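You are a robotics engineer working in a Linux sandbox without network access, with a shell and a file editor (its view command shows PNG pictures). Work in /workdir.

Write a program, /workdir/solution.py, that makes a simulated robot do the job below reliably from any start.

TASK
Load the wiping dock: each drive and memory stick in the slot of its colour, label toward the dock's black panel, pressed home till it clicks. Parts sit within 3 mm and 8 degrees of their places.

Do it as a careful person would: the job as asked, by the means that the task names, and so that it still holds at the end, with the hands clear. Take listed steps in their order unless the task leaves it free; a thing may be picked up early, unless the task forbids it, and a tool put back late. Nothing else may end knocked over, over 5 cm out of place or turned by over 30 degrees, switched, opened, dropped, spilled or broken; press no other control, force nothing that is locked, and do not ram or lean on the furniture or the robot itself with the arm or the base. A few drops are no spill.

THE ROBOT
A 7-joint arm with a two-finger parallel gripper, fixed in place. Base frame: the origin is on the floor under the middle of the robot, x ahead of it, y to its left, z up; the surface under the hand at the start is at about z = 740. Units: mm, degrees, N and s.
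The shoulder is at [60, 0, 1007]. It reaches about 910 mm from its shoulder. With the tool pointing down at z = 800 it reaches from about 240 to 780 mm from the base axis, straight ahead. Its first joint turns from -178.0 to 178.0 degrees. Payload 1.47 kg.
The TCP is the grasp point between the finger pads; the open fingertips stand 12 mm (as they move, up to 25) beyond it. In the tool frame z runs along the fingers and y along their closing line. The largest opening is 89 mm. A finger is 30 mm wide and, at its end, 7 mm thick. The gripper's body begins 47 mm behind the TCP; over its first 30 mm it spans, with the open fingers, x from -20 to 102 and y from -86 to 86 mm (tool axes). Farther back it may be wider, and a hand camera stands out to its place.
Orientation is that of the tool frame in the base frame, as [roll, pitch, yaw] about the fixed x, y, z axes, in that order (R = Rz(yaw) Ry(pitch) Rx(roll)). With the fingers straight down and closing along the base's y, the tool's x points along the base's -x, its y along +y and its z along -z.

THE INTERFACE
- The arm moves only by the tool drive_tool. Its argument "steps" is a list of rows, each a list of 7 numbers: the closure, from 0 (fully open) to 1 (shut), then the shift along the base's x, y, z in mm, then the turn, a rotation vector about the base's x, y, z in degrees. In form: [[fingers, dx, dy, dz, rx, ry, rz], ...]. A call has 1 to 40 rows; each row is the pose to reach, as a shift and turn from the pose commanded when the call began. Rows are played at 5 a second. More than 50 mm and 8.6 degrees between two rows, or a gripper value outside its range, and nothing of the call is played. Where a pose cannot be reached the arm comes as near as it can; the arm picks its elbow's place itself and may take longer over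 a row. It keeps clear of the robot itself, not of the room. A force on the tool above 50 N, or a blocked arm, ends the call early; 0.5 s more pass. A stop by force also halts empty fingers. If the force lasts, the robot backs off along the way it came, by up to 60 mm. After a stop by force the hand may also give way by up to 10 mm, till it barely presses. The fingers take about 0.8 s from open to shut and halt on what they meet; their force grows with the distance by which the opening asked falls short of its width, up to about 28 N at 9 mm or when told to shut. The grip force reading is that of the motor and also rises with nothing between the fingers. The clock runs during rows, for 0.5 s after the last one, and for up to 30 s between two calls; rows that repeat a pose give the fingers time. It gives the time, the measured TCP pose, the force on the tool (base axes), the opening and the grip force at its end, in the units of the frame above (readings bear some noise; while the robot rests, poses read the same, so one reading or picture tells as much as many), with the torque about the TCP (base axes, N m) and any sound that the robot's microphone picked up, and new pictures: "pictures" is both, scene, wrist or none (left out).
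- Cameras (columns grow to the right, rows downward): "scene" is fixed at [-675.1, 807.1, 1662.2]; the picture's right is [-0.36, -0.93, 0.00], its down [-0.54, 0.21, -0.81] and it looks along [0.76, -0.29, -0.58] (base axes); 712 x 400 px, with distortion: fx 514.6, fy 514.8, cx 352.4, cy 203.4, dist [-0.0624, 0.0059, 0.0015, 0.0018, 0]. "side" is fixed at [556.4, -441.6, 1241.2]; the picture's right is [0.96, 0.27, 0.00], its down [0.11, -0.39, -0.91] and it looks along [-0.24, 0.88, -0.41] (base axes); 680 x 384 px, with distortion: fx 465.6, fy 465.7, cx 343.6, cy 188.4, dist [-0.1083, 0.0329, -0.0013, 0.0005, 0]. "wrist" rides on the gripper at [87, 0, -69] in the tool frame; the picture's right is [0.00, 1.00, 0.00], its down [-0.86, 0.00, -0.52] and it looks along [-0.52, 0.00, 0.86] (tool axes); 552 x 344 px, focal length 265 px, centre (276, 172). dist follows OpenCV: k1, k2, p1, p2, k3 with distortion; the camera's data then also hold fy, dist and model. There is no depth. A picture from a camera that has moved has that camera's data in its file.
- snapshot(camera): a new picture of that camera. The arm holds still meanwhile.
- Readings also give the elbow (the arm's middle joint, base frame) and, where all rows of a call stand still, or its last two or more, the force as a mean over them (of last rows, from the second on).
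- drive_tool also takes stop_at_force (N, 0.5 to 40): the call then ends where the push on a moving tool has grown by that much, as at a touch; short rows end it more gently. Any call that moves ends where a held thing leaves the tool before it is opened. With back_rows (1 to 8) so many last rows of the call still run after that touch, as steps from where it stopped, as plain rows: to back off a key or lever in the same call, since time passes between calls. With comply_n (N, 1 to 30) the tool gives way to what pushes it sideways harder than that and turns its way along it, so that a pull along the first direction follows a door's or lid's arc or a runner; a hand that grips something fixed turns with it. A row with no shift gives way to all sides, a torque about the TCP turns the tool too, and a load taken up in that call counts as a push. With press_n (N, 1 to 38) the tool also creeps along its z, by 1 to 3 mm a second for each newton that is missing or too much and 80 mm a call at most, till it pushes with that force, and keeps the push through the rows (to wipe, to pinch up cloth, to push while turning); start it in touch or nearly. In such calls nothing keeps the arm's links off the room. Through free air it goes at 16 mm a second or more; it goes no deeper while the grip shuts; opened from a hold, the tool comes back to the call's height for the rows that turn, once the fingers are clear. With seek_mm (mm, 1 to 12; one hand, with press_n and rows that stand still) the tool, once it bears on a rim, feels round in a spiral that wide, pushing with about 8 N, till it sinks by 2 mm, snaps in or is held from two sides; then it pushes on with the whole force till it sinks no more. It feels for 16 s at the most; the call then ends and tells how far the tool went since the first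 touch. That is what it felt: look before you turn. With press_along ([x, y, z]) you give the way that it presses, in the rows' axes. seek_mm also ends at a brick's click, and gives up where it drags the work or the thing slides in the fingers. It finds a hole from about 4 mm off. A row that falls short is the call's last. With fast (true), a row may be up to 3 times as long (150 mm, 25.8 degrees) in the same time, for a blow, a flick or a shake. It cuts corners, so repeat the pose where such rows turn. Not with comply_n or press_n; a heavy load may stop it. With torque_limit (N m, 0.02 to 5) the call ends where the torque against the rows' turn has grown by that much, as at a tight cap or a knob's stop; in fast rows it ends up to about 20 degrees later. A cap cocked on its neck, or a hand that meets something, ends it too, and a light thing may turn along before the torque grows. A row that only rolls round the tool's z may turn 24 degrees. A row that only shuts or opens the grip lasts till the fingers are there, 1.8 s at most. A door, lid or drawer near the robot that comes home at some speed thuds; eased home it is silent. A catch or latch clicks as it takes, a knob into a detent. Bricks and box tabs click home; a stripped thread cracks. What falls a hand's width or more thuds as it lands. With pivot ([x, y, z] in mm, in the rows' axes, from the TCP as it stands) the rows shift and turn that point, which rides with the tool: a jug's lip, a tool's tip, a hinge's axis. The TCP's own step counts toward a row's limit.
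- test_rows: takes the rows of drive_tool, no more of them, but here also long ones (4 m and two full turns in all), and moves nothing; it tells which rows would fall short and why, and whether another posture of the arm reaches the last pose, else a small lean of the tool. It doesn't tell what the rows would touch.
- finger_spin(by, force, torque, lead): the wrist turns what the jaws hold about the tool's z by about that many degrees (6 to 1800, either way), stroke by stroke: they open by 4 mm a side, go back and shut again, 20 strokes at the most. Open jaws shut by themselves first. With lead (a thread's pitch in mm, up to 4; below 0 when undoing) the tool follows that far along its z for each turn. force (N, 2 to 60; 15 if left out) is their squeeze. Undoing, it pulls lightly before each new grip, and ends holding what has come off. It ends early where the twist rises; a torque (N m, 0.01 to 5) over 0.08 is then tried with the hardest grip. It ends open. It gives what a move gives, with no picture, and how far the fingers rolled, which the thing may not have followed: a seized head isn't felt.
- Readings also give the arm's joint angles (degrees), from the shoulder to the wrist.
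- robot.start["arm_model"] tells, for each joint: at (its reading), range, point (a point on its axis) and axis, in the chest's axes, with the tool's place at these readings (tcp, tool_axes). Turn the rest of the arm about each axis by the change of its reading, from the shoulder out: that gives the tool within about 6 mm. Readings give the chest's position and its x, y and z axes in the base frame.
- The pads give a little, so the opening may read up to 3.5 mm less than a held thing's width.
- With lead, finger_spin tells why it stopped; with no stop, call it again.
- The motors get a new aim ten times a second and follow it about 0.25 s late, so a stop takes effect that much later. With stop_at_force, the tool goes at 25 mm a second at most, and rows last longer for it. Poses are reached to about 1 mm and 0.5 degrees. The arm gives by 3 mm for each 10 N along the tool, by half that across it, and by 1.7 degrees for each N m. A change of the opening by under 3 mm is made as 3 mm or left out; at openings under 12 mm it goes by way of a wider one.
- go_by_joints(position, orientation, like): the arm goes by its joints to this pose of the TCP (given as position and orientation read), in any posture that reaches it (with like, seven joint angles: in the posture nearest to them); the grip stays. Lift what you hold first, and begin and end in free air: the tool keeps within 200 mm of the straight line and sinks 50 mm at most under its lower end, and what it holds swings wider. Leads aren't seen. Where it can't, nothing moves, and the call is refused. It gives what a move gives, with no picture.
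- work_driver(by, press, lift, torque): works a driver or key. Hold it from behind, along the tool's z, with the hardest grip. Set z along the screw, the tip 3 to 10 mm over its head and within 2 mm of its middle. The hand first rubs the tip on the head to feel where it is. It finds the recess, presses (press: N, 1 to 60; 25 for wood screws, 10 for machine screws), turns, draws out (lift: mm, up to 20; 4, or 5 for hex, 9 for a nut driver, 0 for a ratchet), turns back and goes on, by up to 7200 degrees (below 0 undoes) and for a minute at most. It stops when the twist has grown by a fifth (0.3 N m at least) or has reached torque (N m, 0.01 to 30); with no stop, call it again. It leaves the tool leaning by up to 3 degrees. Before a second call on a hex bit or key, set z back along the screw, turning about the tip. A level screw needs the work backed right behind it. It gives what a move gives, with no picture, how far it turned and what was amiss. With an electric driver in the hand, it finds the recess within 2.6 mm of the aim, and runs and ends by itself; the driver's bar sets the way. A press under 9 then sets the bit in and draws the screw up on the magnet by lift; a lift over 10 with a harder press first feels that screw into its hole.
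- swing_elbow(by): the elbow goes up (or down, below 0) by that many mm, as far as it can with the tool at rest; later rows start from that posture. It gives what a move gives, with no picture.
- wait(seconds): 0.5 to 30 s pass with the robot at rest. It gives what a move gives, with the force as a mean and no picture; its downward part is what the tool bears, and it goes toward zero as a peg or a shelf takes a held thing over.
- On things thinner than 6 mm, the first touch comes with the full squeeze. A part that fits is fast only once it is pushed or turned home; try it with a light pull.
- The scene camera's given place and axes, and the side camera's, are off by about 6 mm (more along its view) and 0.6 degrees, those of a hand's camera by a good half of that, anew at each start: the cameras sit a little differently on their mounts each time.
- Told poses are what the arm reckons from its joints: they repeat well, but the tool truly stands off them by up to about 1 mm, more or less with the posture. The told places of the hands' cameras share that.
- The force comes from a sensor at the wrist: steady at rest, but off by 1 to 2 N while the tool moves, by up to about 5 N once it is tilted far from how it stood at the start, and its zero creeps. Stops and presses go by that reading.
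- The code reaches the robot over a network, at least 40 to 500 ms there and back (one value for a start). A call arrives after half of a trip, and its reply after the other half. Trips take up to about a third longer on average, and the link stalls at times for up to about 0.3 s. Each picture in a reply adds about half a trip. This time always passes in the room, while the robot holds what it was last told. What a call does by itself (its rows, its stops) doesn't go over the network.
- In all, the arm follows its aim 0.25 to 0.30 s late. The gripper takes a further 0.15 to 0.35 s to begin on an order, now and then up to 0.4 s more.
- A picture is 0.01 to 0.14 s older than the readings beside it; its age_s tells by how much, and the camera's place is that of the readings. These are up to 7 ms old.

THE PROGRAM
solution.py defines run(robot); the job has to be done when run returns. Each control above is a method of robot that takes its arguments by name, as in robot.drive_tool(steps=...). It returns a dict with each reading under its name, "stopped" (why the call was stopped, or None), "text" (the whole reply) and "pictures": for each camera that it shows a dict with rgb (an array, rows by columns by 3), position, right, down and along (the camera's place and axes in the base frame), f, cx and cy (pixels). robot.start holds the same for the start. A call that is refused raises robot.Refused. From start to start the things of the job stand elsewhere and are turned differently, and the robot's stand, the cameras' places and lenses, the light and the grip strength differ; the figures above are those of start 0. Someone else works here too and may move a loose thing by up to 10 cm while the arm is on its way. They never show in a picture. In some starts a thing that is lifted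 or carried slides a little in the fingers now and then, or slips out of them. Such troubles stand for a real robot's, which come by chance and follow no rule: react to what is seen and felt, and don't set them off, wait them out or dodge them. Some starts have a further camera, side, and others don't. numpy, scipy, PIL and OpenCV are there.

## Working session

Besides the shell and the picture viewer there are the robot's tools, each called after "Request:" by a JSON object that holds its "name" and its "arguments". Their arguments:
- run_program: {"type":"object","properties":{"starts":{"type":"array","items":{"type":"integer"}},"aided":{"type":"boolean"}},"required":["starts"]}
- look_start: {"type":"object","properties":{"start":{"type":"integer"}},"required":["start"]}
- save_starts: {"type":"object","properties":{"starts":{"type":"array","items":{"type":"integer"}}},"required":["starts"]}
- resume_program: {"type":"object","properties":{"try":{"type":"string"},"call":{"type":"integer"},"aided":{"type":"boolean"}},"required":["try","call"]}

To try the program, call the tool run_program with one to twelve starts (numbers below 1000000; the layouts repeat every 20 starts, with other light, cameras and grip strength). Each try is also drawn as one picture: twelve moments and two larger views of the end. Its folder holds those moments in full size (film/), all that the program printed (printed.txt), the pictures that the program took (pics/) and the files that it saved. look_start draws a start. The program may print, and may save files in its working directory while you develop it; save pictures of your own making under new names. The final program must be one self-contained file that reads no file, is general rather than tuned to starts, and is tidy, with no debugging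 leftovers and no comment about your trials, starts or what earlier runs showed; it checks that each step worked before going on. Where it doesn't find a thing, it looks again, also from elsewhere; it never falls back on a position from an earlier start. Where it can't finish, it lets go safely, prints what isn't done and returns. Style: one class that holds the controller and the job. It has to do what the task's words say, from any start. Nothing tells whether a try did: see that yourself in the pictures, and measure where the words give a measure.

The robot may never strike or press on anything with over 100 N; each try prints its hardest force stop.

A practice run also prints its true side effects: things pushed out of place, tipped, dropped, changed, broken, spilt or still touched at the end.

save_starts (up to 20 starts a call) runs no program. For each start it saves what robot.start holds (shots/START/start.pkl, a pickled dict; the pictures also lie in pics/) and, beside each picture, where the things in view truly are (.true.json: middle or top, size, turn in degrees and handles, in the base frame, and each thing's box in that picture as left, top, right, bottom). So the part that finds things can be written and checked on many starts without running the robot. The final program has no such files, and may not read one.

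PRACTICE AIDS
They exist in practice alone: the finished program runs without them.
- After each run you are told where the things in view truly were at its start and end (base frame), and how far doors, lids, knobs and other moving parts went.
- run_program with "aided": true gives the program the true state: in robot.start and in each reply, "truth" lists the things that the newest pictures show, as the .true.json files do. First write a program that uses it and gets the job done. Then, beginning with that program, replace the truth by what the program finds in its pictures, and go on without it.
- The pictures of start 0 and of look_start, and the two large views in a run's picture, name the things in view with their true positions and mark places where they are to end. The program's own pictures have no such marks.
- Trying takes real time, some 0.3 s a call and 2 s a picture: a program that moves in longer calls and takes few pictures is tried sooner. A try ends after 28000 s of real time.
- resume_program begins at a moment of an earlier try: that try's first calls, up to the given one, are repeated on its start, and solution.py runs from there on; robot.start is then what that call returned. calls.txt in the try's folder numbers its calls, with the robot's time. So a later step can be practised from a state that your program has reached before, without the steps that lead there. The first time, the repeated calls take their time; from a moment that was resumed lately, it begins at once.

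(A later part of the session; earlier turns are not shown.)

```bash
cd /workdir && cat src/core.py
```

```text
# ---------------------------------------------------------------- the arm

LONGEST_STRETCH = 634.0
STIFFNESS = 1.6
TRAVEL_HEIGHT = 345.0
LOOKING_HEIGHT = 305.0
SHALLOWEST_GRIP = 15.0
SURVEYS = ((520, (90, 50, 10)), (570, (-10, 30, 70, 110)), (430, (100, 60, 20, -20)))
# Shifts along and across a slot that are tried in turn till a part's foot goes in.
FEELING = ((0, 0), (0, 0), (0, 1.5), (0, -1.5), (2.5, 0), (-2.5, 0))
# The ways that a part can be set down: upright, or lying on one of its four sides.
RESTS = [np.eye(3)] + [turn(axis, angle) for axis in "xy" for angle in (-90, 90)]


class Trouble(Exception):
    """A step did not work."""


def hand(place, heading, tilt, lean=0.0):
    """A pose of the hand: pointing down, camera toward heading, fingertips tilted that way and leaning sideways."""
    return np.array([*place[:3], heading, tilt, lean], float)


def tool_axes(heading, tilt, lean=0.0):
    return turn("z", heading) @ turn("x", lean) @ DOWNWARD @ turn("y", tilt)


def tool_angles(axes):
    """Heading, tilt and lean of a hand with these axes."""
    return np.degrees([np.arctan2(axes[0, 1], -axes[1, 1]), np.arctan2(axes[2, 0], -axes[2, 2]),
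                       np.arcsin(np.clip(-axes[2, 1], -1, 1))])


def rotation_between(start, end):
    return Rotation.from_matrix(end @ start.T).as_rotvec(degrees=True)


def shifted(pose, shift):
    return np.concatenate([pose[:3] + shift, pose[3:]])


def at_height(pose, height):
    return shifted(pose, (height - pose[2]) * UP)


def hand_pose(top, heading, grip):
    """The hand's pose that has a part upright, with its top there, in this grip."""
    return hand(top[:3] + turn("z", heading) @ grip[:3], heading, grip[3])


def grip_at(kind, tilt):
    """The usual grip: across a part's thickness, from its top, as deep as the palm allows."""
    room_under_palm = 32 * np.cos(np.radians(tilt)) - 20 * np.sin(np.radians(tilt))
    return np.array([0, 0, -min(kind.sink, room_under_palm), tilt])


def way_out(pose):
    """The most upward direction in which the open fingers slide off what is between them."""
    return tool_axes(pose[3], 0, pose[5]) @ -UP


def stands_at(part, kind, pose, rise, lean):
    """Whether a part's foot is where it would be at a pose, or up to rise above, and it leans by less than this."""
    upward = part.axes[:, 2] * np.sign(part.axes[2, 2])
    offset = part.middle - (kind.height - kind.band / 2) * upward - pose[:3] + kind.height * UP
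    return (upward[2] > np.cos(np.radians(lean)) and abs(part.axes[:, 0] @ level(pose[3])) > 0.9
            and np.linalg.norm(offset[:2]) < 8 and -5 < offset[2] < rise)


def fingertip(opening):
    """How far the fingertips stand beyond the TCP."""
    return 25.7 - 13 * ((opening - 16) / 73) ** 2


def hand_spheres(opening):
    """Centres (tool frame) and radii of spheres that make up the hand."""
    tip = fingertip(opening)
    spheres = [(0, y, -69, 26) for y in (-36, -12, 12, 36)] + [(0, y, -120, 43) for y in (-18, 18)]
    spheres += [(0, 0, z, 50) for z in (-170, -210, -250)] + [(90, 0, -80, 26), (58, 0, -110, 15), (-46, 0, -104, 29)]
    finger = [(tip - 1, 1, 1), (tip - 1, 8, 1), (tip - 10, 6, 6), (tip - 20, 8, 8), (tip - 33, 11, 11),
              (tip - 48, 20, 14), (tip - 65, 29, 15), (-70, 29, 15)]
    spheres += [(x * (15.5 - radius), side * (opening / 2 + out), z, radius)
                for z, out, radius in finger for side in (-1, 1) for x in (-1, -0.5, 0, 0.5, 1)]
    return np.array(spheres)[:, :3], np.array(spheres)[:, 3]


def carried_along(pose, start, end):
    """Where the hand is once the part that it holds has gone from one pose to another."""
    change = end.axes @ start.axes.T
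    return hand(end.origin + change @ (pose[:3] - start.origin), *tool_angles(change @ tool_axes(*pose[3:])))


class DockLoader:
    """Drives the arm and loads the dock."""

    def __init__(self, robot):
        self.robot = robot
        self.shoulder = np.array(robot.start["chest position"]) + [60, 0, 0]
        self.table = TABLE
        self.mount, self.white = np.zeros(6), None
        self.dock, self.dock_moved = None, False
        self.overview = []
        self.held, self.stands, self.fallen = None, {}, {}
        self.inserted, self.home, self.failed_grips = [], [], []
        self.closure = 0.0
        self.rest, self.heard_click = np.zeros(3), False
        self.pose = hand(np.zeros(3), self.bearing(robot.start["position"]) - robot.start["joint angles"][6], 0)
        self.note(robot.start)

    # ------------------------------------------------------------ controller

    def note(self, reply):
        self.axes = Rotation.from_euler("xyz", reply["orientation"], degrees=True).as_matrix()
        heading, tilt, lean = tool_angles(self.axes)
        self.pose = hand(reply["position"], self.pose[3] + wrap(heading - self.pose[3]), tilt, lean)
        self.force, self.joints, self.opening = np.array(reply["wrist_force"]), reply["joint angles"], reply["opening"]
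        self.heard_click |= any(line.startswith("heard") and ("snap" in line or "click" in line)
                                for line in reply["text"].splitlines())

    def drive(self, rows, **options):
        """Play rows of shift and turn; tell whether they ran to their end."""
        try:
            reply = self.robot.drive_tool(steps=[[self.closure, *map(float, row)] for row in rows], **options)
        except self.robot.Refused as refusal:
            raise Trouble(f"a move was refused: {refusal}") from None
        self.note(reply)
        if self.held and self.opening < self.held.span - 5:
            self.fallen[self.held.colour], self.held = self.pose[:3], None
            raise Trouble("it slipped out of the fingers")
        return not reply["stopped"]

    def bearing(self, place):
        return np.degrees(np.arctan2(place[1] - self.shoulder[1], place[0] - self.shoulder[0]))

    def move(self, *poses, careful=False, leeway=12):
        """Go through these poses, easing in and out; a careful move stops at a light touch."""
        corners = np.array([self.pose, *poses], float)
        for pose in corners[1:]:
            pose[3] = self.bearing(pose) + wrap(pose[3] - self.bearing(pose))
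        steps = np.diff(corners, axis=0)
        lengths = np.maximum(np.linalg.norm(steps[:, :3], axis=1) / (6 if careful else 45),
                             np.linalg.norm(steps[:, 3:], axis=1) / (3 if careful else 7)) + 1e-6
        marks = np.concatenate([[0], np.cumsum(lengths)])
        shares = np.linspace(0, 1, int(np.ceil(marks[-1] * (1 if careful else 1.5))) + 1)[1:]
        if not careful:
            shares = shares ** 2 * (3 - 2 * shares)
        path = np.array([np.interp([*shares * marks[-1], marks[-1]], marks, column) for column in corners.T]).T
        place, axes = self.pose[:3], self.axes
        for first in range(0, len(path), 20):
            piece = path[first:first + 20]
            rows = [[*(pose[:3] - place), *rotation_between(axes, tool_axes(*pose[3:]))] for pose in piece]
            if not self.drive(rows, **({"stop_at_force": 10} if careful else {})):
                raise Trouble("the hand was stopped on its way")
            place, axes = piece[-1, :3], tool_axes(*piece[-1, 3:])
            self.pose[3] = piece[-1, 3] + wrap(self.pose[3] - piece[-1, 3])
        if max(np.linalg.norm(self.pose[:3] - place), 2 * np.linalg.norm(rotation_between(self.axes, axes))) > leeway:
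            raise Trouble("the arm fell short of a pose")

    def lookout(self, radius, bearing, tilt):
        """A pose high over the table."""
        return at_height(hand(self.shoulder + radius * level(bearing), bearing, tilt), self.table + 393)

    def straighten(self, goal=None):
        """Undo any sideways drift of the elbow, so that the joints keep their room; end at goal, a high pose."""
        if goal is None and abs(self.joints[2]) < 25:
            return
        bearing = self.bearing(self.pose if goal is None else goal)
        self.rise()
        self.move(self.lookout(500, bearing, 20), leeway=100)
        goal = self.pose if goal is None else goal
        swing = wrap(bearing - goal[3])
        with suppress(self.robot.Refused):
            self.note(self.robot.go_by_joints(
                position=goal[:3].tolist(), like=[bearing, self.joints[1], 0, self.joints[3], 0, self.joints[5], swing],
                orientation=Rotation.from_matrix(tool_axes(*goal[3:])).as_euler("xyz", degrees=True).tolist()))
            self.pose[3] = bearing - swing + wrap(self.pose[3] - bearing + swing)

    def go_above(self, pose):
        """Go to a high pose from which the hand is to descend, and arrive with the elbow straight."""
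        self.move(pose, leeway=np.inf)
        if abs(self.joints[2]) > 25:
            self.straighten(pose)
        self.move(pose)

    def stretch(self, pose):
        """How far the arm has to stretch out for a pose."""
        along = tool_axes(*pose[3:])[:, 2]
        wrist = pose[:3] - 247 * along - self.shoulder
        return np.hypot(wrist @ along, np.linalg.norm(np.cross(wrist, along)) - 76)

    def inward(self, pose, line):
        """The way along a level line that leads from a pose toward the robot."""
        return -level(line) * np.sign(level(line) @ level(self.bearing(pose)))

    def within_reach(self, pose, line=None):
        """The pose, drawn in along a level line (else straight toward the robot) as far as needed."""
        inward = self.inward(pose, self.bearing(pose) if line is None else line)
        options = [shifted(pose, inward * distance) for distance in range(0, 400, 2)]
        return next((option for option in options if self.stretch(option) <= LONGEST_STRETCH), pose)

    def way_up(self, pose, line=None, top=None):
        """Poses from just above this one up to the travel height, or to top."""
        heights = np.linspace(pose[2], max(pose[2], top or self.table + TRAVEL_HEIGHT), 7)[1:]
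        return [self.within_reach(at_height(pose, height), line) for height in heights]

    def rise(self):
        if self.pose[2] < self.table + TRAVEL_HEIGHT - 5:
            self.move(*self.way_up(self.pose), leeway=np.inf)

    def can_reach(self, *poses):
        rows = [[self.closure, *(pose - self.pose)[:3].tolist(), *rotation_between(self.axes, tool_axes(*pose[3:])).tolist()]
                for pose in poses]
        return "fall short" not in self.robot.test_rows(steps=rows)["text"]

    def set_opening(self, opening):
        self.closure = float(np.clip(1 - opening / 89, 0, 1))
        self.drive([[0] * 6] * 3)

    def look(self):
        """A view from the hand's camera, with a held part left out."""
        picture = self.robot.snapshot(camera="wrist")["pictures"]["wrist"]
        view = make_view(picture, self.opening, self.mount, self.white)
        if self.held and self.held.grip is not None:
            hide_held(view, self.held.kind, self.held.grip)
        return view

    def look_from(self, pose, line=None):
        self.move(self.within_reach(pose, line), leeway=np.inf)
        return self.look()

    def push(self, force, goal, till_click=True):
        """Go down toward goal, giving way sideways, till it clicks or bears this force.

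        Returns how far the hand has sunk since it first touched.
        """
        touched = None
        for _ in range(140):
            load = self.force - self.rest
            if touched is None and load[2] > 2:
                touched = self.pose[2]
            if (till_click and self.heard_click) or load[2] >= force or self.pose[2] <= goal[2]:
                break
            if np.linalg.norm((goal - self.pose)[:2]) > 6:
                break
            if touched is None and np.linalg.norm(load) < 1:
                self.drive([[*0.4 * (goal - self.pose)[:2], -3, 0, 0, 0]])
            else:
                self.drive([[*np.clip(0.25 * load[:2], -1.5, 1.5), -np.clip((force - load[2]) / STIFFNESS, 1, 3), 0, 0, 0]])
        return 0.0 if touched is None else touched - self.pose[2]

    def ease_off(self):
        """Take the load off the hand."""
        for _ in range(4):
            load = self.force - self.rest
            if load[2] < 3 and np.linalg.norm(load[:2]) < 3.5:
                return
            self.drive([[*(0.15 * load[:2]), max(load[2] - 2, 0) / STIFFNESS * 0.8, 0, 0, 0]])

    def listen(self):
        """In free air: take the force's zero, and forget earlier clicks."""
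        self.rest, self.heard_click = self.force, False

    # ------------------------------------------------------------ finding things

    def survey(self, round_):
        """Look over the table from high up."""
        radius, bearings = SURVEYS[round_ % len(SURVEYS)]
        self.rise()
        self.overview = [self.look_from(self.lookout(radius, bearing, 31)) for bearing in bearings]

    def find_dock(self):
        """Find the dock; the first time, also calibrate the hand's camera on its rims."""
        self.set_opening(0)
        for round_ in range(2 * len(SURVEYS)):
            self.survey(round_)
            height = self.table + DOCK_SIZE[2]
            (pose, score), view = max(((search_dock(view, height), view) for view in self.overview),
                                      key=lambda item: item[0][1])
            if score < 0.3:
                continue
            if self.dock is None:
                self.white = dock_white([view], pose)
            bearing = self.bearing(pose)
            near = pose[:3] - 30 * level(bearing)
            views = [self.look_from(hand(near + 150 * side * level(bearing + 90) + 265 * UP, bearing, 25))
                     for side in (-1, 1)]
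            for view in views:
                hide_seated(view, self.inserted, pose)
            fit = fit_dock(views, pose, self.mount, reaches=(12, 8, 5, 3))
            if self.dock is None:
                if fit.support > 40 and self.calibrate(fit.pose, views):
                    return
            elif fit.support > max(40, 0.5 * fit.in_view):
                self.dock, self.dock_moved = fit.pose, False
                return
        raise Trouble("the dock was not found")

    def calibrate(self, pose, views):
        bearing = self.bearing(pose)
        above = pose[:3] - 30 * level(bearing) + 190 * UP
        views = views + [self.look_from(hand(above, bearing + swing, 0)) for swing in (110, 35, -35, -110)]
        self.rise()
        fit = fit_dock(views, pose, self.mount, calibrate=True, reaches=(8, 5, 3, 2))
        if fit.support < 700:
            return False
        self.dock, self.mount, self.white = fit.pose, fit.mount, dock_white(views, fit.pose)
        self.table = self.dock[2] - DOCK_SIZE[2]
        return True

    def without_dock(self, views):
        views = [make_view(*view.source, self.mount, self.white) for view in views]
        for view in views:
            hide(view, placed(box_corners(*DOCK_SIZE[:2] / 2, -1, 0), self.dock))
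            hide_seated(view, self.inserted, self.dock)
        return views
< truncated lines 318-669 >
...iews all round the place where it was lost."""
        kind, place = SLOTS[colour][0], self.fallen[colour]
        height = self.table + LOOKING_HEIGHT
        self.rise()
        self.set_opening(89)
        for rise, radius in ((0, 100 + kind.height), (60, 350), (0, 100)):
            bearing = self.bearing(place)
            stops = [hand([*place[:2], height + rise] + out * level(bearing) + aside * level(bearing + 90), bearing, tilt)
                     for out, aside, tilt in ((-10, 0, 20), (-50, 110, 31), (-150, 0, 40), (-50, -110, 31))]
            views = [self.look_from(pose) for pose in stops]
            self.rise()
            self.follow_dock(*views, update=False)
            for view in views:
                hide_rim(view, colour, self.dock)
            part = find_fallen(views, colour, place, radius, self.table, self.obstacles(colour))
            if part and self.within_area(part.middle):
                if not rise and np.linalg.norm((part.middle - place)[:2]) < 60:
                    return part
                place = self.fallen[colour] = part.middle
        raise Trouble("it was not found where it fell")

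    def hand_room(self, pose, opening, boxes, shifts=np.zeros((1, 3)), part=None):
        """How far the hand is from the table, these boxes and a loose part, for each shift from a pose."""
        centres, radii = hand_spheres(opening)
        centres = centres @ tool_axes(*pose[3:]).T + pose[:3] + shifts[:, None]
        gaps = [centres[..., 2] - self.table] + [box_distances(centres, box) for box in boxes]
        if part:
            gaps.append(box_distances((centres - part.origin) @ part.axes, (np.zeros(4), part.size)) - 2)
        return (np.min(gaps, axis=0) - radii).min(axis=1)

    def comfortable(self, pose, slack=0):
        return (abs(wrap(pose[3] - self.bearing(pose))) < 160 - slack and abs(pose[5]) < 40
                and self.stretch(pose) <= LONGEST_STRETCH - slack)

    def untried(self, pose):
        return all(np.linalg.norm([*(pose - other)[:2], *wrap((pose - other)[3:])]) > 12 for other in self.failed_grips)

    def label_outward(self, colour, part):
        """Turn a fallen part's axes so that its label is toward their -y; tell whether the label could be made out."""
        pose = np.array([*part.origin, np.degrees(np.arctan2(part.axes[1, 0], part.axes[0, 0]))])
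        for offset in (100, 140):
            evidence = label_evidence(self.side_views(pose, offset), colour, part.axes, part.origin)
            if abs(evidence) > 0.3:
                part.axes = part.axes @ turn("z", 180 * (evidence < 0))
                return True
        return False

    def grips_from_top(self, colour, part):
        """The usual grips that are free to take on a fallen part, the best first, each with its flip and the hand's pose."""
        kind, boxes = SLOTS[colour][0], self.keep_out(colour)
        over_slot = seat(colour, self.dock)[:3] + (kind.depth + 20) * UP
        for tilt, flip in product(sorted(range(0, 37, 4), key=lambda tilt: abs(tilt - 14)), (0, 180)):
            grip = grip_at(kind, tilt)
            pose = carried_along(hand_pose(np.zeros(3), flip, grip), Record(axes=np.eye(3), origin=np.zeros(3)), part)
            way_in = np.outer(range(0, 60, 5), way_out(pose))
            if (all(map(self.comfortable, (pose, shifted(pose, way_in[-1]), hand_pose(over_slot, self.dock[3] + flip, grip))))
                    and self.untried(pose) and self.hand_room(pose, kind.thick + 12, boxes, way_in, part).min() > 0):
                yield grip, flip, pose

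    def other_grips(self, colour, part):
        """All other free grips on a fallen part; those that can stand it up come first, then the firmest."""
        boxes, grips = self.keep_out(colour), []
        centre = part.origin - part.axes[:, 2] * part.size[2] / 2
        for closing, span in zip(np.vstack([part.axes.T, -part.axes.T]), np.tile(part.size, 2)):
            heading, lean = np.degrees([np.arctan2(closing[0], -closing[1]), np.arcsin(np.clip(-closing[2], -1, 1))])
            for tilt, offset in product(range(-30, 41, 5), (0, -0.15, 0.15, -0.3, 0.3, -0.42, 0.42)):
                pose = hand(centre + offset * part.size[2] * level(heading), heading, tilt, lean)
                if span > 76 or not self.comfortable(shifted(pose, 40 * UP)):
                    continue
                way_in = np.outer(range(120), way_out(pose))
                blocked = np.flatnonzero(self.hand_room(pose, span + 12, boxes, way_in, part) < 0)
                pose = shifted(pose, (blocked.max(initial=-1) + 1) * way_out(pose))
                pad = np.array([(x, 0, z) for x in range(-14, 15, 2) for z in np.arange(fingertip(span) - 1, -8, -2)])
                pad = pad @ tool_axes(*pose[3:]).T + pose[:3] - centre
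                pad = pad[(abs(pad @ part.axes) < part.size / 2).all(axis=1)]
                if len(pad) < 10 or not self.untried(pose):
                    continue
                angles = [tool_angles(rest @ part.axes.T @ tool_axes(*pose[3:])) for rest in RESTS]
                rests = [index for index, (_, tilted, leaning) in enumerate(angles) if abs(leaning) < 5 and -26 < tilted < 66]
                lever = np.linalg.norm(pad.mean(axis=0)) * part.size.prod() / size_of(LAPTOP).prod()
                grips += [Record(pose=pose, span=span, rest=RESTS[index], stands_up=index == 0,
                                 cost=(10 + lever) / np.sqrt(len(pad)) + 0.02 * abs(lean) + 0.005 * abs(tilt))
                          for index in rests]
        return sorted(grips, key=lambda grip: (not grip.stands_up, grip.cost))

    def placings(self, colour, part, grip, places):
        """Poses of the hand that set a part down on one of these places, such that the next grip is in easy reach."""
        boxes, options = self.keep_out(colour), []
        outline = box_surface(*part.size[:2] / 2, -part.size[2], 0, 10)[0]
        for (rank, place), yaw in product(enumerate(places), range(0, 360, 10)):
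            axes = turn("z", yaw) @ grip.rest
            centre = place + abs(axes[2]) @ part.size / 2 * UP
            goal = Record(axes=axes, origin=centre + axes[:, 2] * part.size[2] / 2, size=part.size)
            pose = carried_along(grip.pose, part, goal)
            swing = abs(wrap(pose[3] - self.bearing(pose)))
            if (self.comfortable(shifted(pose, 60 * UP)) and (swing < 40 or pose[4] < 42)
                    and self.hand_room(shifted(pose, (0 if grip.stands_up else 12) * UP), grip.span + 10, boxes)[0] > 0
                    and min(box_distances(outline @ axes.T + goal.origin + 8 * UP, box).min() for box in boxes) > 5):
                options.append((swing + 10 * rank, pose, goal))
        for _, pose, goal in sorted(options, key=lambda option: option[0])[:40]:
            if grip.stands_up:
                next_grips = (pose for _, _, pose in self.grips_from_top(colour, goal))
            else:
                lengthwise = np.degrees(np.arctan2(goal.axes[1, 2], goal.axes[0, 2]))
                next_grips = [hand(goal.origin - goal.axes[:, 2] * part.size[2] / 2 + 25 * UP, lengthwise, -25)]
            if (any(self.comfortable(shifted(next_grip, 50 * UP), slack=10) for next_grip in next_grips)
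                    and self.can_reach(at_height(pose, self.table + 150), pose)):
                yield pose

    def grasp(self, colour, pose, span, *grip):
        """Take a fallen part, with the fingertips just off the surface that it lies on, and lift it clear."""
        above = shifted(pose, 45 * way_out(pose))
        way = self.way_up(above)[::-1]
        self.straighten(self.within_reach(hand(way[0], way[0][3], 10)))
        self.set_opening(span + 12)
        self.move(way[0])
        self.failed_grips.append(pose)
        self.move(*way[1:], above, shifted(pose, 5 * way_out(pose)), careful=True)
        self.listen()
        self.push(3, shifted(pose, -2 * UP), till_click=False)
        if self.pose[2] > pose[2] + 4:
            raise Trouble("the fingers do not get round it")
        self.move(shifted(self.pose, (1 + fingertip(span) - fingertip(span + 12)) * UP))
        self.take(colour, span, *grip)
        self.failed_grips.clear()
        self.move(shifted(self.pose, 45 * way_out(self.pose)), careful=True)

    def take_upright(self, colour, part):
        """Take a fallen part from its top and hold it upright, clear of its neighbours; tell whether that is possible."""
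        if not (any(self.grips_from_top(colour, part)) and self.label_outward(colour, part)):
            return False
        for grip, flip, pose in self.grips_from_top(colour, part):
            self.grasp(colour, pose, SLOTS[colour][0].thick, grip, flip)
            clear = self.highest_near(self.pose, 45) + 20 + self.pose[2] - self.foot_height()
            self.move(*self.way_up(self.pose, top=clear), careful=True)
            self.move(self.within_reach(hand(self.pose, self.pose[3], grip[3])), careful=True)
            return True
        return False

    def stand_up(self, colour, part):
        """Take a fallen part in any way and set it down where there is room, upright or at least nearer to that."""
        grips = self.other_grips(colour, part)
        grips = [grip for grip in grips if grip.stands_up][:15] + [grip for grip in grips if not grip.stands_up][:15]
        on_dock = placed([[along, 0, 0] for along in (50, 7, 100, -30)], self.dock)
        plans = ((grip, goal) for places in (self.free_places(), on_dock) for grip in grips
                 for goal in self.placings(colour, part, grip, places))
        grip, goal = next(plans, (None, None))
        if grip is None:
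            raise Trouble("it lies where the fingers cannot take it")
        self.grasp(colour, grip.pose, grip.span)
        line = np.linspace(self.pose[:3], goal[:3], 30)
        passed = [box[0][2] for box in self.obstacles(colour) if box_distances(line * [1, 1, 0] + box[0][2] * UP, box).min() < 110]
        height = max([self.pose[2], goal[2] + 60] + [top + part.size[2] / 2 + 50 for top in passed])
        self.move(*self.way_up(self.pose, top=height), careful=True)
        goal[3] = self.bearing(goal) + wrap(goal[3] - self.bearing(goal))
        way = np.linspace(self.pose, hand(at_height(goal, height), goal[3], min(goal[4], 20)), 9)[1:]
        self.move(*map(self.within_reach, [*way, at_height(goal, height)]), leeway=30)
        self.move(shifted(goal, 60 * UP), shifted(goal, 15 * UP), careful=True)
        self.put_down()

    def retrieve(self, colour):
        """Find a fallen part and take it again, unless it turns out to stand in its holder or in its slot."""
        kind = SLOTS[colour][0]
        for _ in range(6):
            self.straighten()
            part = self.look_for_fallen(colour)
            if stands_at(part, kind, seat(colour, self.dock), kind.depth - 3, 20):
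                self.inserted.append(colour)
            elif not (stands_at(part, kind, self.stands[colour], 4, 4) or self.take_upright(colour, part)):
                self.stand_up(colour, part)
                continue
            del self.fallen[colour]
            return
        raise Trouble("it does not stay upright")

    # ------------------------------------------------------------ the whole job

    def load(self, colour):
        """Take a part on from wherever it is, till it has clicked home."""
        if self.dock_moved:
            self.find_dock()
        if colour in self.fallen and not self.held:
            self.retrieve(colour)
        if colour not in self.inserted and not self.held:
            self.straighten()
            self.pick(colour)
            self.lift()
        if self.held:
            self.fallen.pop(colour, None)
            self.carry()
            self.insert()
        if colour not in self.home:
            self.press_from_above(colour)

    def recover(self, keep):
        """After a step that did not work: get clear, and unless a part is to be kept in the hand, empty and up."""
        with suppress(Trouble):
            self.move(shifted(self.pose, 25 * UP), leeway=np.inf)
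            if self.held and keep and self.held.grip is not None:
                self.measure_grip()
                return
        with suppress(Trouble):
            if self.held:
                self.put_down()
        self.rise()

    def order(self):
        """Small parts first, so that the hand has room: far row first, and in it from the far end.

        Then the desktop drives, the one that stands nearer to the dock first.
        """
        inward = self.inward(self.dock, self.dock[3] + 90)
        small = [colour for colour in SLOTS if SLOTS[colour][0] is not DESKTOP]
        source = next((self.stands[colour] for colour in small if colour in self.stands), self.dock)
        small.sort(key=lambda colour: (SLOTS[colour][0].height, round(seat(colour, self.dock)[:3] @ inward),
                                       -np.linalg.norm((seat(colour, self.dock) - source)[:2])))
        large = [colour for colour in SLOTS if colour not in small]
        large.sort(key=lambda colour: np.linalg.norm((self.stands.get(colour, self.dock) - self.dock)[:2]))
        return small, large

    def load_all(self, colours):
        """Load these parts in turn.

        When the same thing keeps going wrong, a held part is set down and taken anew; any other is left
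        for later, to be searched for afresh as if it had fallen.
        """
        for colour in colours:
            troubles, again = [], True
            while again and colour not in self.home:
                try:
                    self.load(colour)
                except Trouble as trouble:
                    print(f"{colour}: {trouble}")
                    troubles.append(str(trouble))
                    repeats = troubles.count(str(trouble))
                    again = len(troubles) < 7 and (self.held is not None or repeats < 2)
                    self.recover(keep=again and repeats < 3)
            if colour in self.stands and colour not in self.inserted:
                self.fallen.setdefault(colour, self.stands[colour][:3])

    def work(self):
        self.move(shifted(self.pose, UP * max(0, self.table + 380 - self.pose[2])))
        self.move(hand(self.pose, self.bearing(self.pose), 20))
        self.find_dock()
        self.take_stock(self.without_dock(self.overview))
        small, large = self.order()
        for colours in (2 * small + large, small + large, self.inserted):
            self.load_all(list(colours))
            self.inspect()
            if len(self.home) == len(SLOTS):
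                break

    def run(self):
        try:
            self.work()
        except Trouble as trouble:
            print(f"Stopping: {trouble}")
        missing = [f"{colour} {SLOTS[colour][0].name}" for colour in SLOTS if colour not in self.home]
        print("Not done: " + ", ".join(missing) if missing else "All eight parts clicked home.")


def run(robot):
    DockLoader(robot).run()
```

```bash
cd /workdir && sed -n 315,672p src/core.py
```

```text
            hide(view, placed(box_corners(*DOCK_SIZE[:2] / 2, -1, 0), self.dock))
            hide_seated(view, self.inserted, self.dock)
        return views

    def follow_dock(self, *views, update=True):
        """Check in these views that the dock has not been moved, and bring its pose up to date."""
        for view in views:
            hide_seated(view, self.inserted, self.dock)
        fit = fit_dock(views, self.dock, self.mount)
        if update and fit.in_view >= 30 and fit.support >= 0.6 * fit.in_view:
            self.dock = fit.pose
        elif fit.in_view >= 60 and fit.support < 0.3 * fit.in_view:
            self.dock_moved = True
            raise Trouble("the dock is no longer where it was")

    def take_stock(self, views, near=None, radius=np.inf):
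        """Note where the waiting parts stand; sticks are too small to be trusted from afar."""
        for colour in SLOTS:
            if colour not in [*self.inserted, *self.fallen] and (near is not None or SLOTS[colour][0] is not STICK):
                found = find_standing(views, colour, self.table, near, radius)
                if found and found.quality > 0.3:
                    self.stands[colour] = found.pose

    def holders(self):
        """The holder of the small parts and that of the desktop drives, as boxes round the parts that stood in them."""
        boxes = []
        for large in (False, True):
            group = [(pose, SLOTS[colour][0]) for colour, pose in self.stands.items() if (SLOTS[colour][0] is DESKTOP) == large]
            if group:
                yaw = max(group, key=lambda item: item[1].width)[0][3]
                corners = np.vstack([placed(box_corners(kind.width / 2, kind.thick / 2, 0, 0), pose) for pose, kind in group])
                corners = corners @ turn("z", yaw)
                middle = turn("z", yaw) @ (corners.max(axis=0) + corners.min(axis=0)) / 2
                boxes.append((np.array([*middle[:2], self.table + HOLDER_HEIGHT, yaw]),
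                              np.array([*np.ptp(corners, axis=0)[:2] + 36, HOLDER_HEIGHT])))
        return boxes

    def obstacles(self, but):
        """The dock, the holders and all parts but one, as boxes."""
        boxes = [(self.dock, DOCK_SIZE), *self.holders()]
        for colour, (kind, _) in SLOTS.items():
            if colour in self.inserted:
                boxes.append((seat(colour, self.dock), size_of(kind)))
            elif colour in self.stands and colour != but and colour not in self.fallen:
                boxes.append((self.stands[colour], size_of(kind)))
        return boxes

    def row(self):
        """The frame of the row that dock and holders stand in, x pointing away from the robot; the x of its front and back."""
        boxes = [*self.holders(), (self.dock, DOCK_SIZE)]
        step = boxes[0][0] - boxes[1][0]
        frame = np.array([*self.dock[:2], self.table, np.degrees(np.arctan2(step[1], step[0])) + 90])
        frame[3] = self.facing_away(frame)
        corners = np.vstack([placed(box_corners(*size[:2] / 2, 0, 0), pose) for pose, size in boxes])
        depths = (corners - frame[:3]) @ level(frame[3])
        return frame, depths.min(), depths.max()

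    def keep_out(self, colour):
        """Boxes that the hand must stay out of: the obstacles, parts with a margin, and the space behind the row."""
        frame, _, back = self.row()
        behind = (np.array([*placed([back + 560, 0, 280], frame), frame[3]]), np.array([1000.0, 3000, 280]))
        return [(pose, size + (size[1] < 50) * np.array([6, 6, 0])) for pose, size in self.obstacles(colour)] + [behind]

    def free_places(self):
        """Places on the bare table in line with the row, the nearest first."""
        frame, front, _ = self.row()
        places = placed([[front + depth, along, 0] for depth in (80, 110, 140) for along in range(-700, 701, 20)], frame)
        places = [place for place in places if self.within_area(place, 705) and any(is_bare(view, place) for view in self.overview)
                  and min(box_distances(place, box) for box in self.obstacles(None)) > 80]
        return sorted(places, key=lambda place: np.linalg.norm(place - self.shoulder))[:4]

    def facing_away(self, pose):
        """The heading along a part that has the camera on the side away from the robot."""
        return pose[3] + (180 if abs(wrap(pose[3] - self.bearing(pose))) > 90 else 0)

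    def guesses(self, colour):
        """Places worth a closer look; sticks are small, so the laptop drives beside them lead the way."""
        guides = [c for c in SLOTS if SLOTS[c][0] is LAPTOP and SLOTS[colour][0] is STICK]
        yield from [self.stands[guide] for guide in [colour, *guides] if guide in self.stands][:2]
        for round_ in range(len(SURVEYS)):
            self.survey(round_)
            views = self.without_dock(self.overview)
            for guide in [*guides, colour]:
                found = find_standing(views, guide, self.table, self.dock, 520)
                if found and found.quality > 0.25 and self.within_area(found.pose):
                    yield found.pose

    def within_area(self, place, radius=860):
        return 300 < np.linalg.norm((place[:3] - self.shoulder)[:2]) < radius

    def side_views(self, pose, offset):
        """Views of both broad faces of a part that stands at this pose."""
        heading = self.facing_away(pose)
        middle = hand([*pose[:2], max(self.table + LOOKING_HEIGHT, pose[2] + 145)] - 50 * level(heading), heading, 20)
        sides = [shifted(middle, side * offset * level(heading + 90)) for side in (-1, 1)]
        sides.sort(key=lambda side: np.linalg.norm((side - self.pose)[:3]))
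        return [self.look_from(side, heading) for side in sides]

    def locate(self, colour):
        """The pose of a part in its holder, looked at from both sides to tell where its label is."""
        for guess in self.guesses(colour):
            for offset in (100, 100, 140):
                views = self.side_views(guess, offset)
                self.follow_dock(*views, update=False)
                views = self.without_dock(views)
                found = find_standing(views, colour, self.table, guess, 220)
                if not found or found.quality < 0.15 or not self.within_area(found.pose):
                    break
                evidence = label_evidence(views, colour, turn("z", found.pose[3]), found.pose[:3])
                if np.linalg.norm((found.pose - guess)[:2]) < 25 and abs(evidence) > 0.3:
                    if colour not in self.stands or np.linalg.norm((found.pose - self.stands[colour])[:2]) > 10:
                        self.take_stock(views, found.pose, 200)
                    return found.pose + [0, 0, 0, 180 * (evidence < 0)]
                guess = found.pose
        raise Trouble("it was not found")

    def measure_grip(self, firm=False):
        """See how the held part lies in the fingers by now; return the view, with the part left out."""
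        view, held = self.look(), self.held
        fit = fit_held(view, held.colour, held.known, firm)
        held.grip = fit.grip if fit.score > 0.55 else held.known
        held.doubtful = fit.score <= 0.55 or max(abs(held.grip - held.known)[[0, 2]]) > 3
        hide_held(view, held.kind, held.grip)
        return view

    # ------------------------------------------------------------ the job

    def plan_grip(self, colour, pose):
        """A deep grip, tilted so that the arm reaches both the part and its slot."""
        kind = SLOTS[colour][0]
        heading = self.facing_away(pose)

        def cost(grip):
            pick = hand_pose(pose[:3] + 35 * UP, heading, grip)
            place = hand_pose(seat(colour, self.dock)[:3] + (kind.depth + 20) * UP, self.dock[3] + heading - pose[3], grip)
            return max(self.stretch(pick), self.stretch(place), LONGEST_STRETCH - 12) + 0.1 * abs(grip[3] - 14)

        return min((grip_at(kind, tilt) for tilt in range(10 if kind is STICK else 0, 37, 2)), key=cost)

    def foot_height(self):
        return self.pose[2] - self.held.grip[2] - self.held.kind.height

    def holding(self, mouth, height):
        """The hand's pose that has the held part upright, with its foot this high over a slot's mouth."""
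        return hand_pose(mouth[:3] + (height + self.held.kind.height) * UP, mouth[3] + self.held.flip, self.held.grip)

    def dock_mouth(self):
        return np.array([*placed([*SLOTS[self.held.colour][1], 0], self.dock), self.dock[3]])

    def beside_slot(self):
        """A pose over the dock's top, to one side of the slot, where the camera sees both the slot and the held part."""
        inward = self.inward(self.dock, self.dock[3] + 90)
        options = [shifted(self.holding(self.dock_mouth(), 25), distance * inward) for distance in (30, -30, 20)]
        return next((pose for pose in options
                     if self.stretch(pose) <= LONGEST_STRETCH and self.highest_near(pose, 10) <= self.dock[2]), options[-1])

    def take(self, colour, span, grip=None, flip=0.0):
        """Shut the fingers on a part that is this thick between them; flip is the hand's heading against its yaw."""
        self.set_opening(0)
        if not span - 4 < self.opening < span + 3:
            self.set_opening(span + 12)
            raise Trouble("the fingers missed it")
        self.held = Record(colour=colour, kind=SLOTS[colour][0], span=span, grip=grip, known=grip, flip=flip, doubtful=False)

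    def pick(self, colour):
        kind = SLOTS[colour][0]
        self.set_opening(kind.thick + 20)
        pose = self.locate(colour)
        grip = self.plan_grip(colour, pose)
        hover = self.within_reach(hand_pose(pose[:3] + (45 - grip[2]) * UP, self.facing_away(pose), grip), pose[3])
        way = self.way_up(hover, pose[3])[::-1]
        self.go_above(way[0])
        for stop in (way[:2], way[2:] + [hover]):
            self.move(*stop)
            found = refine_standing(self.without_dock([self.look()]), colour, pose, 3.0)
            if found.share < 0.3:
                raise Trouble("it is no longer where it was")
            pose = found.pose
        heading = self.facing_away(pose)
        target = hand_pose(pose, heading, grip)
        self.move(self.within_reach(shifted(target, (35 - grip[2]) * UP), heading))
        self.listen()
        self.move(shifted(target, (25 - grip[2]) * UP), target, careful=True)
        self.stands[colour] = pose
        self.take(colour, kind.thick, grip, heading - pose[3])

    def lift(self):
        """Draw the held part out of its holder; one that has stayed behind is let go there."""
        holder = at_height(self.stands[self.held.colour], self.table + HOLDER_HEIGHT)
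        self.move(self.holding(holder, 15), careful=True)
        self.measure_grip()
        if self.foot_height() < holder[2] - 3:
            self.put_down()
            raise Trouble("it did not come out of its holder")
        self.move(shifted(self.pose, max(0, holder[2] + 12 - self.foot_height()) * UP), careful=True)
        self.held.grip = np.array([*self.held.known[:2], self.held.grip[2], self.held.known[3]])

    def highest_near(self, pose, margin):
        """The highest top within a margin of the held part, with the hand at this pose."""
        kind = self.held.kind
        line = np.linspace((-0.5, 0, 0), (0.5, 0, 0), 9) * kind.width - [self.held.grip[0], 0, 0]
        return max([self.dock[2]] + [box[0][2] for box in self.obstacles(self.held.colour)
                                     if box_distances(placed(line, at_height(pose, box[0][2])), box).min() < kind.thick / 2 + margin])

    def go_low(self, goal, margin):
        """Go to above goal, guarded, with the held part's foot just clear of all that it passes within a margin."""
        heading = self.bearing(goal) + wrap(goal[3] - self.bearing(goal))
        shares = np.linspace(0, 1, int(np.linalg.norm((goal - self.pose)[:2]) / 15 + abs(heading - self.pose[3]) / 5) + 3)

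        def plan(turn_at, line):
            way = self.pose + np.append(shares, 1)[:, None] * (goal - self.pose)
            way[:, 3] = np.interp(np.append(shares, 1), [turn_at, turn_at + 0.5], [self.pose[3], heading])
            for _ in range(2):
                way = np.array([self.within_reach(pose, line) for pose in way])
                tops = [self.highest_near(pose, margin) for pose in [way[0], *way[:-1]]]
                way[:, 2] = np.maximum.accumulate(tops[::-1])[::-1] + 25 + self.pose[2] - self.foot_height()
            return way

        def cost(way):
            jump = np.linalg.norm(np.diff(way[:, :2], axis=0), axis=1).max()
            return way[:, 2].mean() + way[-1, 2] + 0.5 * jump + 10 * max(max(map(self.stretch, way)) - LONGEST_STRETCH, 0)

        way = min((plan(*choice) for choice in product((0, 0.25, 0.5), (None, self.dock[3]))), key=cost)
        self.move(*self.way_up(self.pose, self.pose[3], way[0, 2]), *way[1:], careful=True)

    def carry(self):
        """Bring the held part to the dock's end, and from there along the rows of slots to beside its own."""
        along, end = level(self.dock[3]), (DOCK_SIZE[0] + self.held.kind.width) / 2 + 15
        start = np.clip((self.pose[:3] - self.dock[:3]) @ along, -end, end)
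        self.go_low(shifted(self.beside_slot(), (start - SLOTS[self.held.colour][1][0]) * along), 25)
        self.follow_dock(self.measure_grip(), update=False)
        self.go_low(self.beside_slot(), 8)

    def feel_foot(self):
        """Touch the dock's top with the held part, to learn how far it has slid."""
        held = self.held
        self.move(self.beside_slot(), careful=True)
        self.listen()
        self.push(3, shifted(self.pose, -45 * UP))
        if self.force[2] - self.rest[2] < 3:
            self.dock_moved = True
            raise Trouble("the dock is not under it")
        held.known = np.array([held.grip[0], 0, self.pose[2] - self.dock[2] - held.kind.height, held.grip[3]])
        self.move(shifted(self.pose, 25 * UP))
        self.follow_dock(self.measure_grip(firm=True))
        held.known = held.grip

    def enter(self, shift):
        """Lower the held part's foot lightly into its slot; tell whether it went in, else lift it again."""
        small = self.held.kind is STICK
        mouth = self.dock_mouth()
        mouth[:3] = placed([*shift, 0], mouth)
        self.move(self.holding(mouth, 20), careful=True)
        self.listen()
        self.push(2, self.holding(mouth, 5.5))
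        if self.foot_height() < mouth[2] + 5.5:
            goal = self.holding(mouth, -5 if small else -10)
            sunk = self.push(11 if small else 6, goal)
            if self.heard_click or self.pose[2] <= goal[2] or (small and sunk > 3 and self.foot_height() < mouth[2] - 2):
                return True
        self.ease_off()
        self.move(shifted(self.pose, 25 * UP))
        return False

    def insert(self):
        """Put the held part into its slot and press it home; failing that, stand it beside the slot."""
        colour, kind = self.held.colour, self.held.kind
        for attempt, shift in enumerate(FEELING):
            self.move(self.beside_slot(), careful=True)
            self.follow_dock(self.measure_grip())
            if attempt or self.held.doubtful:
                self.feel_foot()
            if self.held.grip[2] > SHALLOWEST_GRIP:
                break
            if not self.enter(shift):
                continue
            self.press_home(shifted(self.pose, -(kind.depth + 3) * UP))
            if not self.heard_click:
                self.measure_grip()
            if self.heard_click or self.foot_height() < self.dock[2] - kind.depth / 2:
                self.inserted.append(colour)
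                if self.heard_click:
                    self.home.append(colour)
                self.let_go()
                return
            self.move(shifted(self.pose, 30 * UP))
        self.move(self.beside_slot(), careful=True)
        self.put_down()
        raise Trouble("it has to be taken anew")

    def press_home(self, goal):
        self.push(34, goal)
        if self.heard_click:
            self.push(14, shifted(self.pose, -3 * UP), till_click=False)
        self.ease_off()

    def look_at_seats(self):
        """Where the tops of the parts in the dock really are, by views from both sides and from three places along it."""
        self.set_opening(0)
        self.straighten()
        stops = [np.array([*placed([along, 0, rise], self.dock), self.dock[3]]) for along, rise in ((-96, 107), (7, 72), (103, 44))]
        views = [view for stop in stops for view in self.side_views(stop, 100)]
        self.rise()
        self.follow_dock(*map(copied, views))
        return {colour: fit_seated(views, colour, self.dock, self.inserted) for colour in self.inserted}

    def press_from_above(self, colour):
        """Press a part that stands in its slot with the shut fingertips, and feel that it is down."""
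        seen, top = self.look_at_seats()[colour], seat(colour, self.dock)
        if seen is None:
            self.inserted.remove(colour)
            self.fallen[colour] = top[:3]
            raise Trouble("it is not in its slot")
        heading = self.facing_away(top)
        above = min((hand(seen + 20 * UP - fingertip(0) * tool_axes(heading, tilt)[:, 2], heading, tilt)
                     for tilt in range(0, 21, 2)), key=lambda pose: max(self.stretch(pose), LONGEST_STRETCH))
        way = self.way_up(above, heading)[::-1]
        self.go_above(way[0])
        self.move(*way[1:], above, careful=True)
        self.listen()
        self.press_home(at_height(above, top[2] + 15))
        lowest = self.pose[2] + fingertip(0) * self.axes[2, 2] - min(15, SLOTS[colour][0].width / 2) * abs(self.axes[2, 0])
        self.move(*self.way_up(shifted(self.pose, 20 * UP), heading))
        if not (self.heard_click or -5 < lowest - top[2] < 0.5):
            raise Trouble("it does not go home")
        self.home.append(colour)

    def inspect(self):
        """Parts that are seen to be off their seats no longer count as home."""
        try:
            tops = self.look_at_seats()
        except Trouble:
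            self.find_dock()
            tops = self.look_at_seats()
        self.home = [colour for colour in self.home if tops[colour] is not None
                     and np.linalg.norm(tops[colour] - seat(colour, self.dock)[:3]) < (3.5 if SLOTS[colour][0] is STICK else 2.0)]

    def let_go(self):
        held, self.held = self.held, None
        self.set_opening(held.span + 10)
        self.move(shifted(self.pose, 60 * UP), careful=True, leeway=40)
        self.rise()

    def put_down(self):
        """Lower the held part straight onto whatever is under it, and let go."""
        self.listen()
        self.push(3, at_height(self.pose, self.table))
        self.ease_off()
        self.fallen[self.held.colour] = self.pose[:3]
        self.let_go()

    # ------------------------------------------------------------ a part that has fallen

    def look_for_fallen(self, colour):
        """Axes and origin of a fallen part, from views all round the place where it was lost."""
        kind, place = SLOTS[colour][0], self.fallen[colour]
        height = self.table + LOOKING_HEIGHT
        self.rise()
```

```bash
cd /workdir && cat src/dev.py mk.sh story.py; OMP_NUM_THREADS=1 python story.py 024 64 | head -80
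```

```text
# ======== development hooks (not in the final file)
import pickle, sys, time
_LOG=open('log.txt','w'); _SH=[]; _ST=dict(truth=None,job=None,t=0)
np.set_printoptions(linewidth=250,suppress=True,precision=2)
def _log(*a): print(*a,file=_LOG,flush=True)
def _stack():
    f=sys._getframe(2); n=[]
    while f:
        if f.f_code.co_name not in('w','drive','look','look_from','<listcomp>','run','<genexpr>','<module>','load') and f.f_globals is globals(): n.append(f.f_code.co_name)
        f=f.f_back
    return '/'.join(n[::-1])
class _Proxy:
    def __init__(s,r): s.r=r; s.start=r.start; s.Refused=r.Refused; s.n=0
    def __getattr__(s,name):
        def w(**kw):
            o=getattr(s.r,name)(**kw); s.n+=1; j=_ST['job']
            if name=='snapshot' and kw['camera']=='wrist':
                _SH.append(dict(tag=_stack(),n=s.n,pic=o['pictures'].get('wrist'),truth=o.get('truth'),opening=j.opening,mount=j.mount,white=j.white,dock=j.dock,held=j.held and j.held.grip is not None and dict(colour=j.held.colour,grip=j.held.grip.copy(),taken=j.held.known.copy(),true=getattr(j.held,'true',None),flip=j.held.flip),stands=dict(j.stands),fallen=dict(j.fallen),colour=_ST.get('colour'),loaded=list(j.inserted),pose=j.pose.copy()))
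                x=''
                if j.held and o.get('truth'):
                    x=[(t['centre'],t['yaw'],t['tilt'],t['foot_top_z']) for t in o['truth'] if t['name']==j.held.kind.name and np.hypot(*(np.array(t['centre'][:2])-j.pose[:2]))<22]
                _log(s.n,'SNAP',len(_SH)-1,_stack(),x)
            elif 'position' in o:
                ex=[l for l in o['text'].split('\n') if l.split(':')[0] not in ('t','position','orientation','wrist_force','torque','opening','gripper_force','joint angles','elbow','chest position','chest axes',"joints allow a turn about the tool's z of",'mean force')]
                _log(s.n,o['t'],_stack(),len(kw.get('steps',[])),o['position'],o['orientation'],'F',o['wrist_force'],'T',o['torque'],'op',o['opening'],o['gripper_force'],'J',[round(a) for a in o['joint angles'][::2]],o['stopped'] or '',[e[:90] for e in ex] or ''); _ST['t']=o['t']
            return o
        return w
def _short(r):
    if isinstance(r,Record): return {k:(np.round(v,2) if isinstance(v,(float,np.ndarray)) else v) for k,v in vars(r).items() if k not in('size','mount','origin')}
    return r
def _trace(name):
    f=globals()[name]
    def w(*a,**k):
        t=time.time(); r=f(*a,**k); _log('   >',name,[x for x in a if isinstance(x,str)],_short(r),'%.1fs'%(time.time()-t)); return r
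    globals()[name]=w
for _n in ('search_dock','fit_dock','find_standing','label_evidence','fit_held','find_fallen','fit_seated'):
    if _n in globals(): _trace(_n)
_load=DockLoader.load
def _load2(s,c,*a):
    _ST['colour']=c; _log('=====',c)
    try: return _load(s,c,*a)
    except Trouble as e: _log('TROUBLE',c,e); raise
DockLoader.load=_load2
_Trouble_init=Trouble.__init__
def run(robot):
    j=_ST['job']=DockLoader(_Proxy(robot))
    if 'DEV_SETUP' in globals(): DEV_SETUP(j)
    try: j.run()
    finally:
        pickle.dump(_SH,open('shots.pkl','wb')); print('t',_ST['t'],'calls',j.robot.n)
#!/bin/sh
cd /workdir
if [ "$1" = final ]; then cat src/vision.py src/core.py > solution.py; else cat src/vision.py src/core.py src/dev.py $1 > solution.py; fi
python -m py_compile solution.py
# story.py run start [colour]: compact story of the retrievals
from sh import *
import re
run,st=int(sys.argv[1]),int(sys.argv[2]); S=shots(run,st); L=open(f'runs/{run:03d}_start{st}/log.txt').read().split('\n'); c=None; last=None; prev=''; out=[]; on=False
def brief(l):
    m=re.match(r'(\d+) \S+ (\S+) \d+ \[(.*?)\] \[(.*?)\] F \[(.*?)\]',l)
    f=lambda x:[round(float(a)) for a in x.split(',')]
    p=f(m[3]); h=np.round(tool_angles(Rotation.from_euler('xyz',f(m[4]),degrees=True).as_matrix())).astype(int).tolist()
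    return f"#{m[1]} {'/'.join([x for x in m[2].split('/') if x not in('work','load_all','_load2','drive2','retrieve','move','set_opening')][-3:])} {p} {h} F{f(m[5])}".replace(', ',' ')
exec(open('src/core.py').read())
for l in L:
    if l.startswith('====='): c=l.split()[1]
    if len(sys.argv)>3 and c not in sys.argv[3:]: continue
    if l.startswith('DROP'): out.append(l)
    if 'SNAP' in l and 'look_for_fallen' in l: last=int(l.split()[2])
    if '> find_fallen' in l:
        s=S[last]; k=SLOTS[c][0]; known=[seat(o,s['dock']) for o in s['loaded']]+[p for o,p in s['stands'].items() if o not in s['loaded'] and o not in s['fallen']]
        T={(*t['centre'],t['tilt'],t['yaw']) for x in S[last-3:last+1] for t in x['truth'] or [] if t['name']==k.name and (t['tilt']>3 or all(np.linalg.norm(p[:2]-t['centre'][:2])>6 for p in known))}
        o=f"  look {c} {'None ' if 'None' in l else ''}"+' '.join(str([round(x) for x in t]).replace(', ',' ') for t in T)
        if not out or not out[-1].startswith(o): out.append(o+f' shot{last-3}')
    if re.match(r'\d+ [\d.]+ ',l):
        if 'grasp/take/' in l and 'take/' not in prev: out.append('    '+brief(l)+' op '+l.split(' op ')[1].split()[0])
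        if 'put_down/let_go/set' in l: out.append('    '+brief(l))
        prev=l
    if l.startswith('TROUBLE') and 'slipped' not in l: out.append('  !! '+l[8:]+('' if 'cannot take' in l or 'not found' in l else ' @'+brief(prev)))
print('\n'.join(out))
  !! red the hand was stopped on its way @#429 lift [129 609 889] [40 14 0] F[0 0 0]
```

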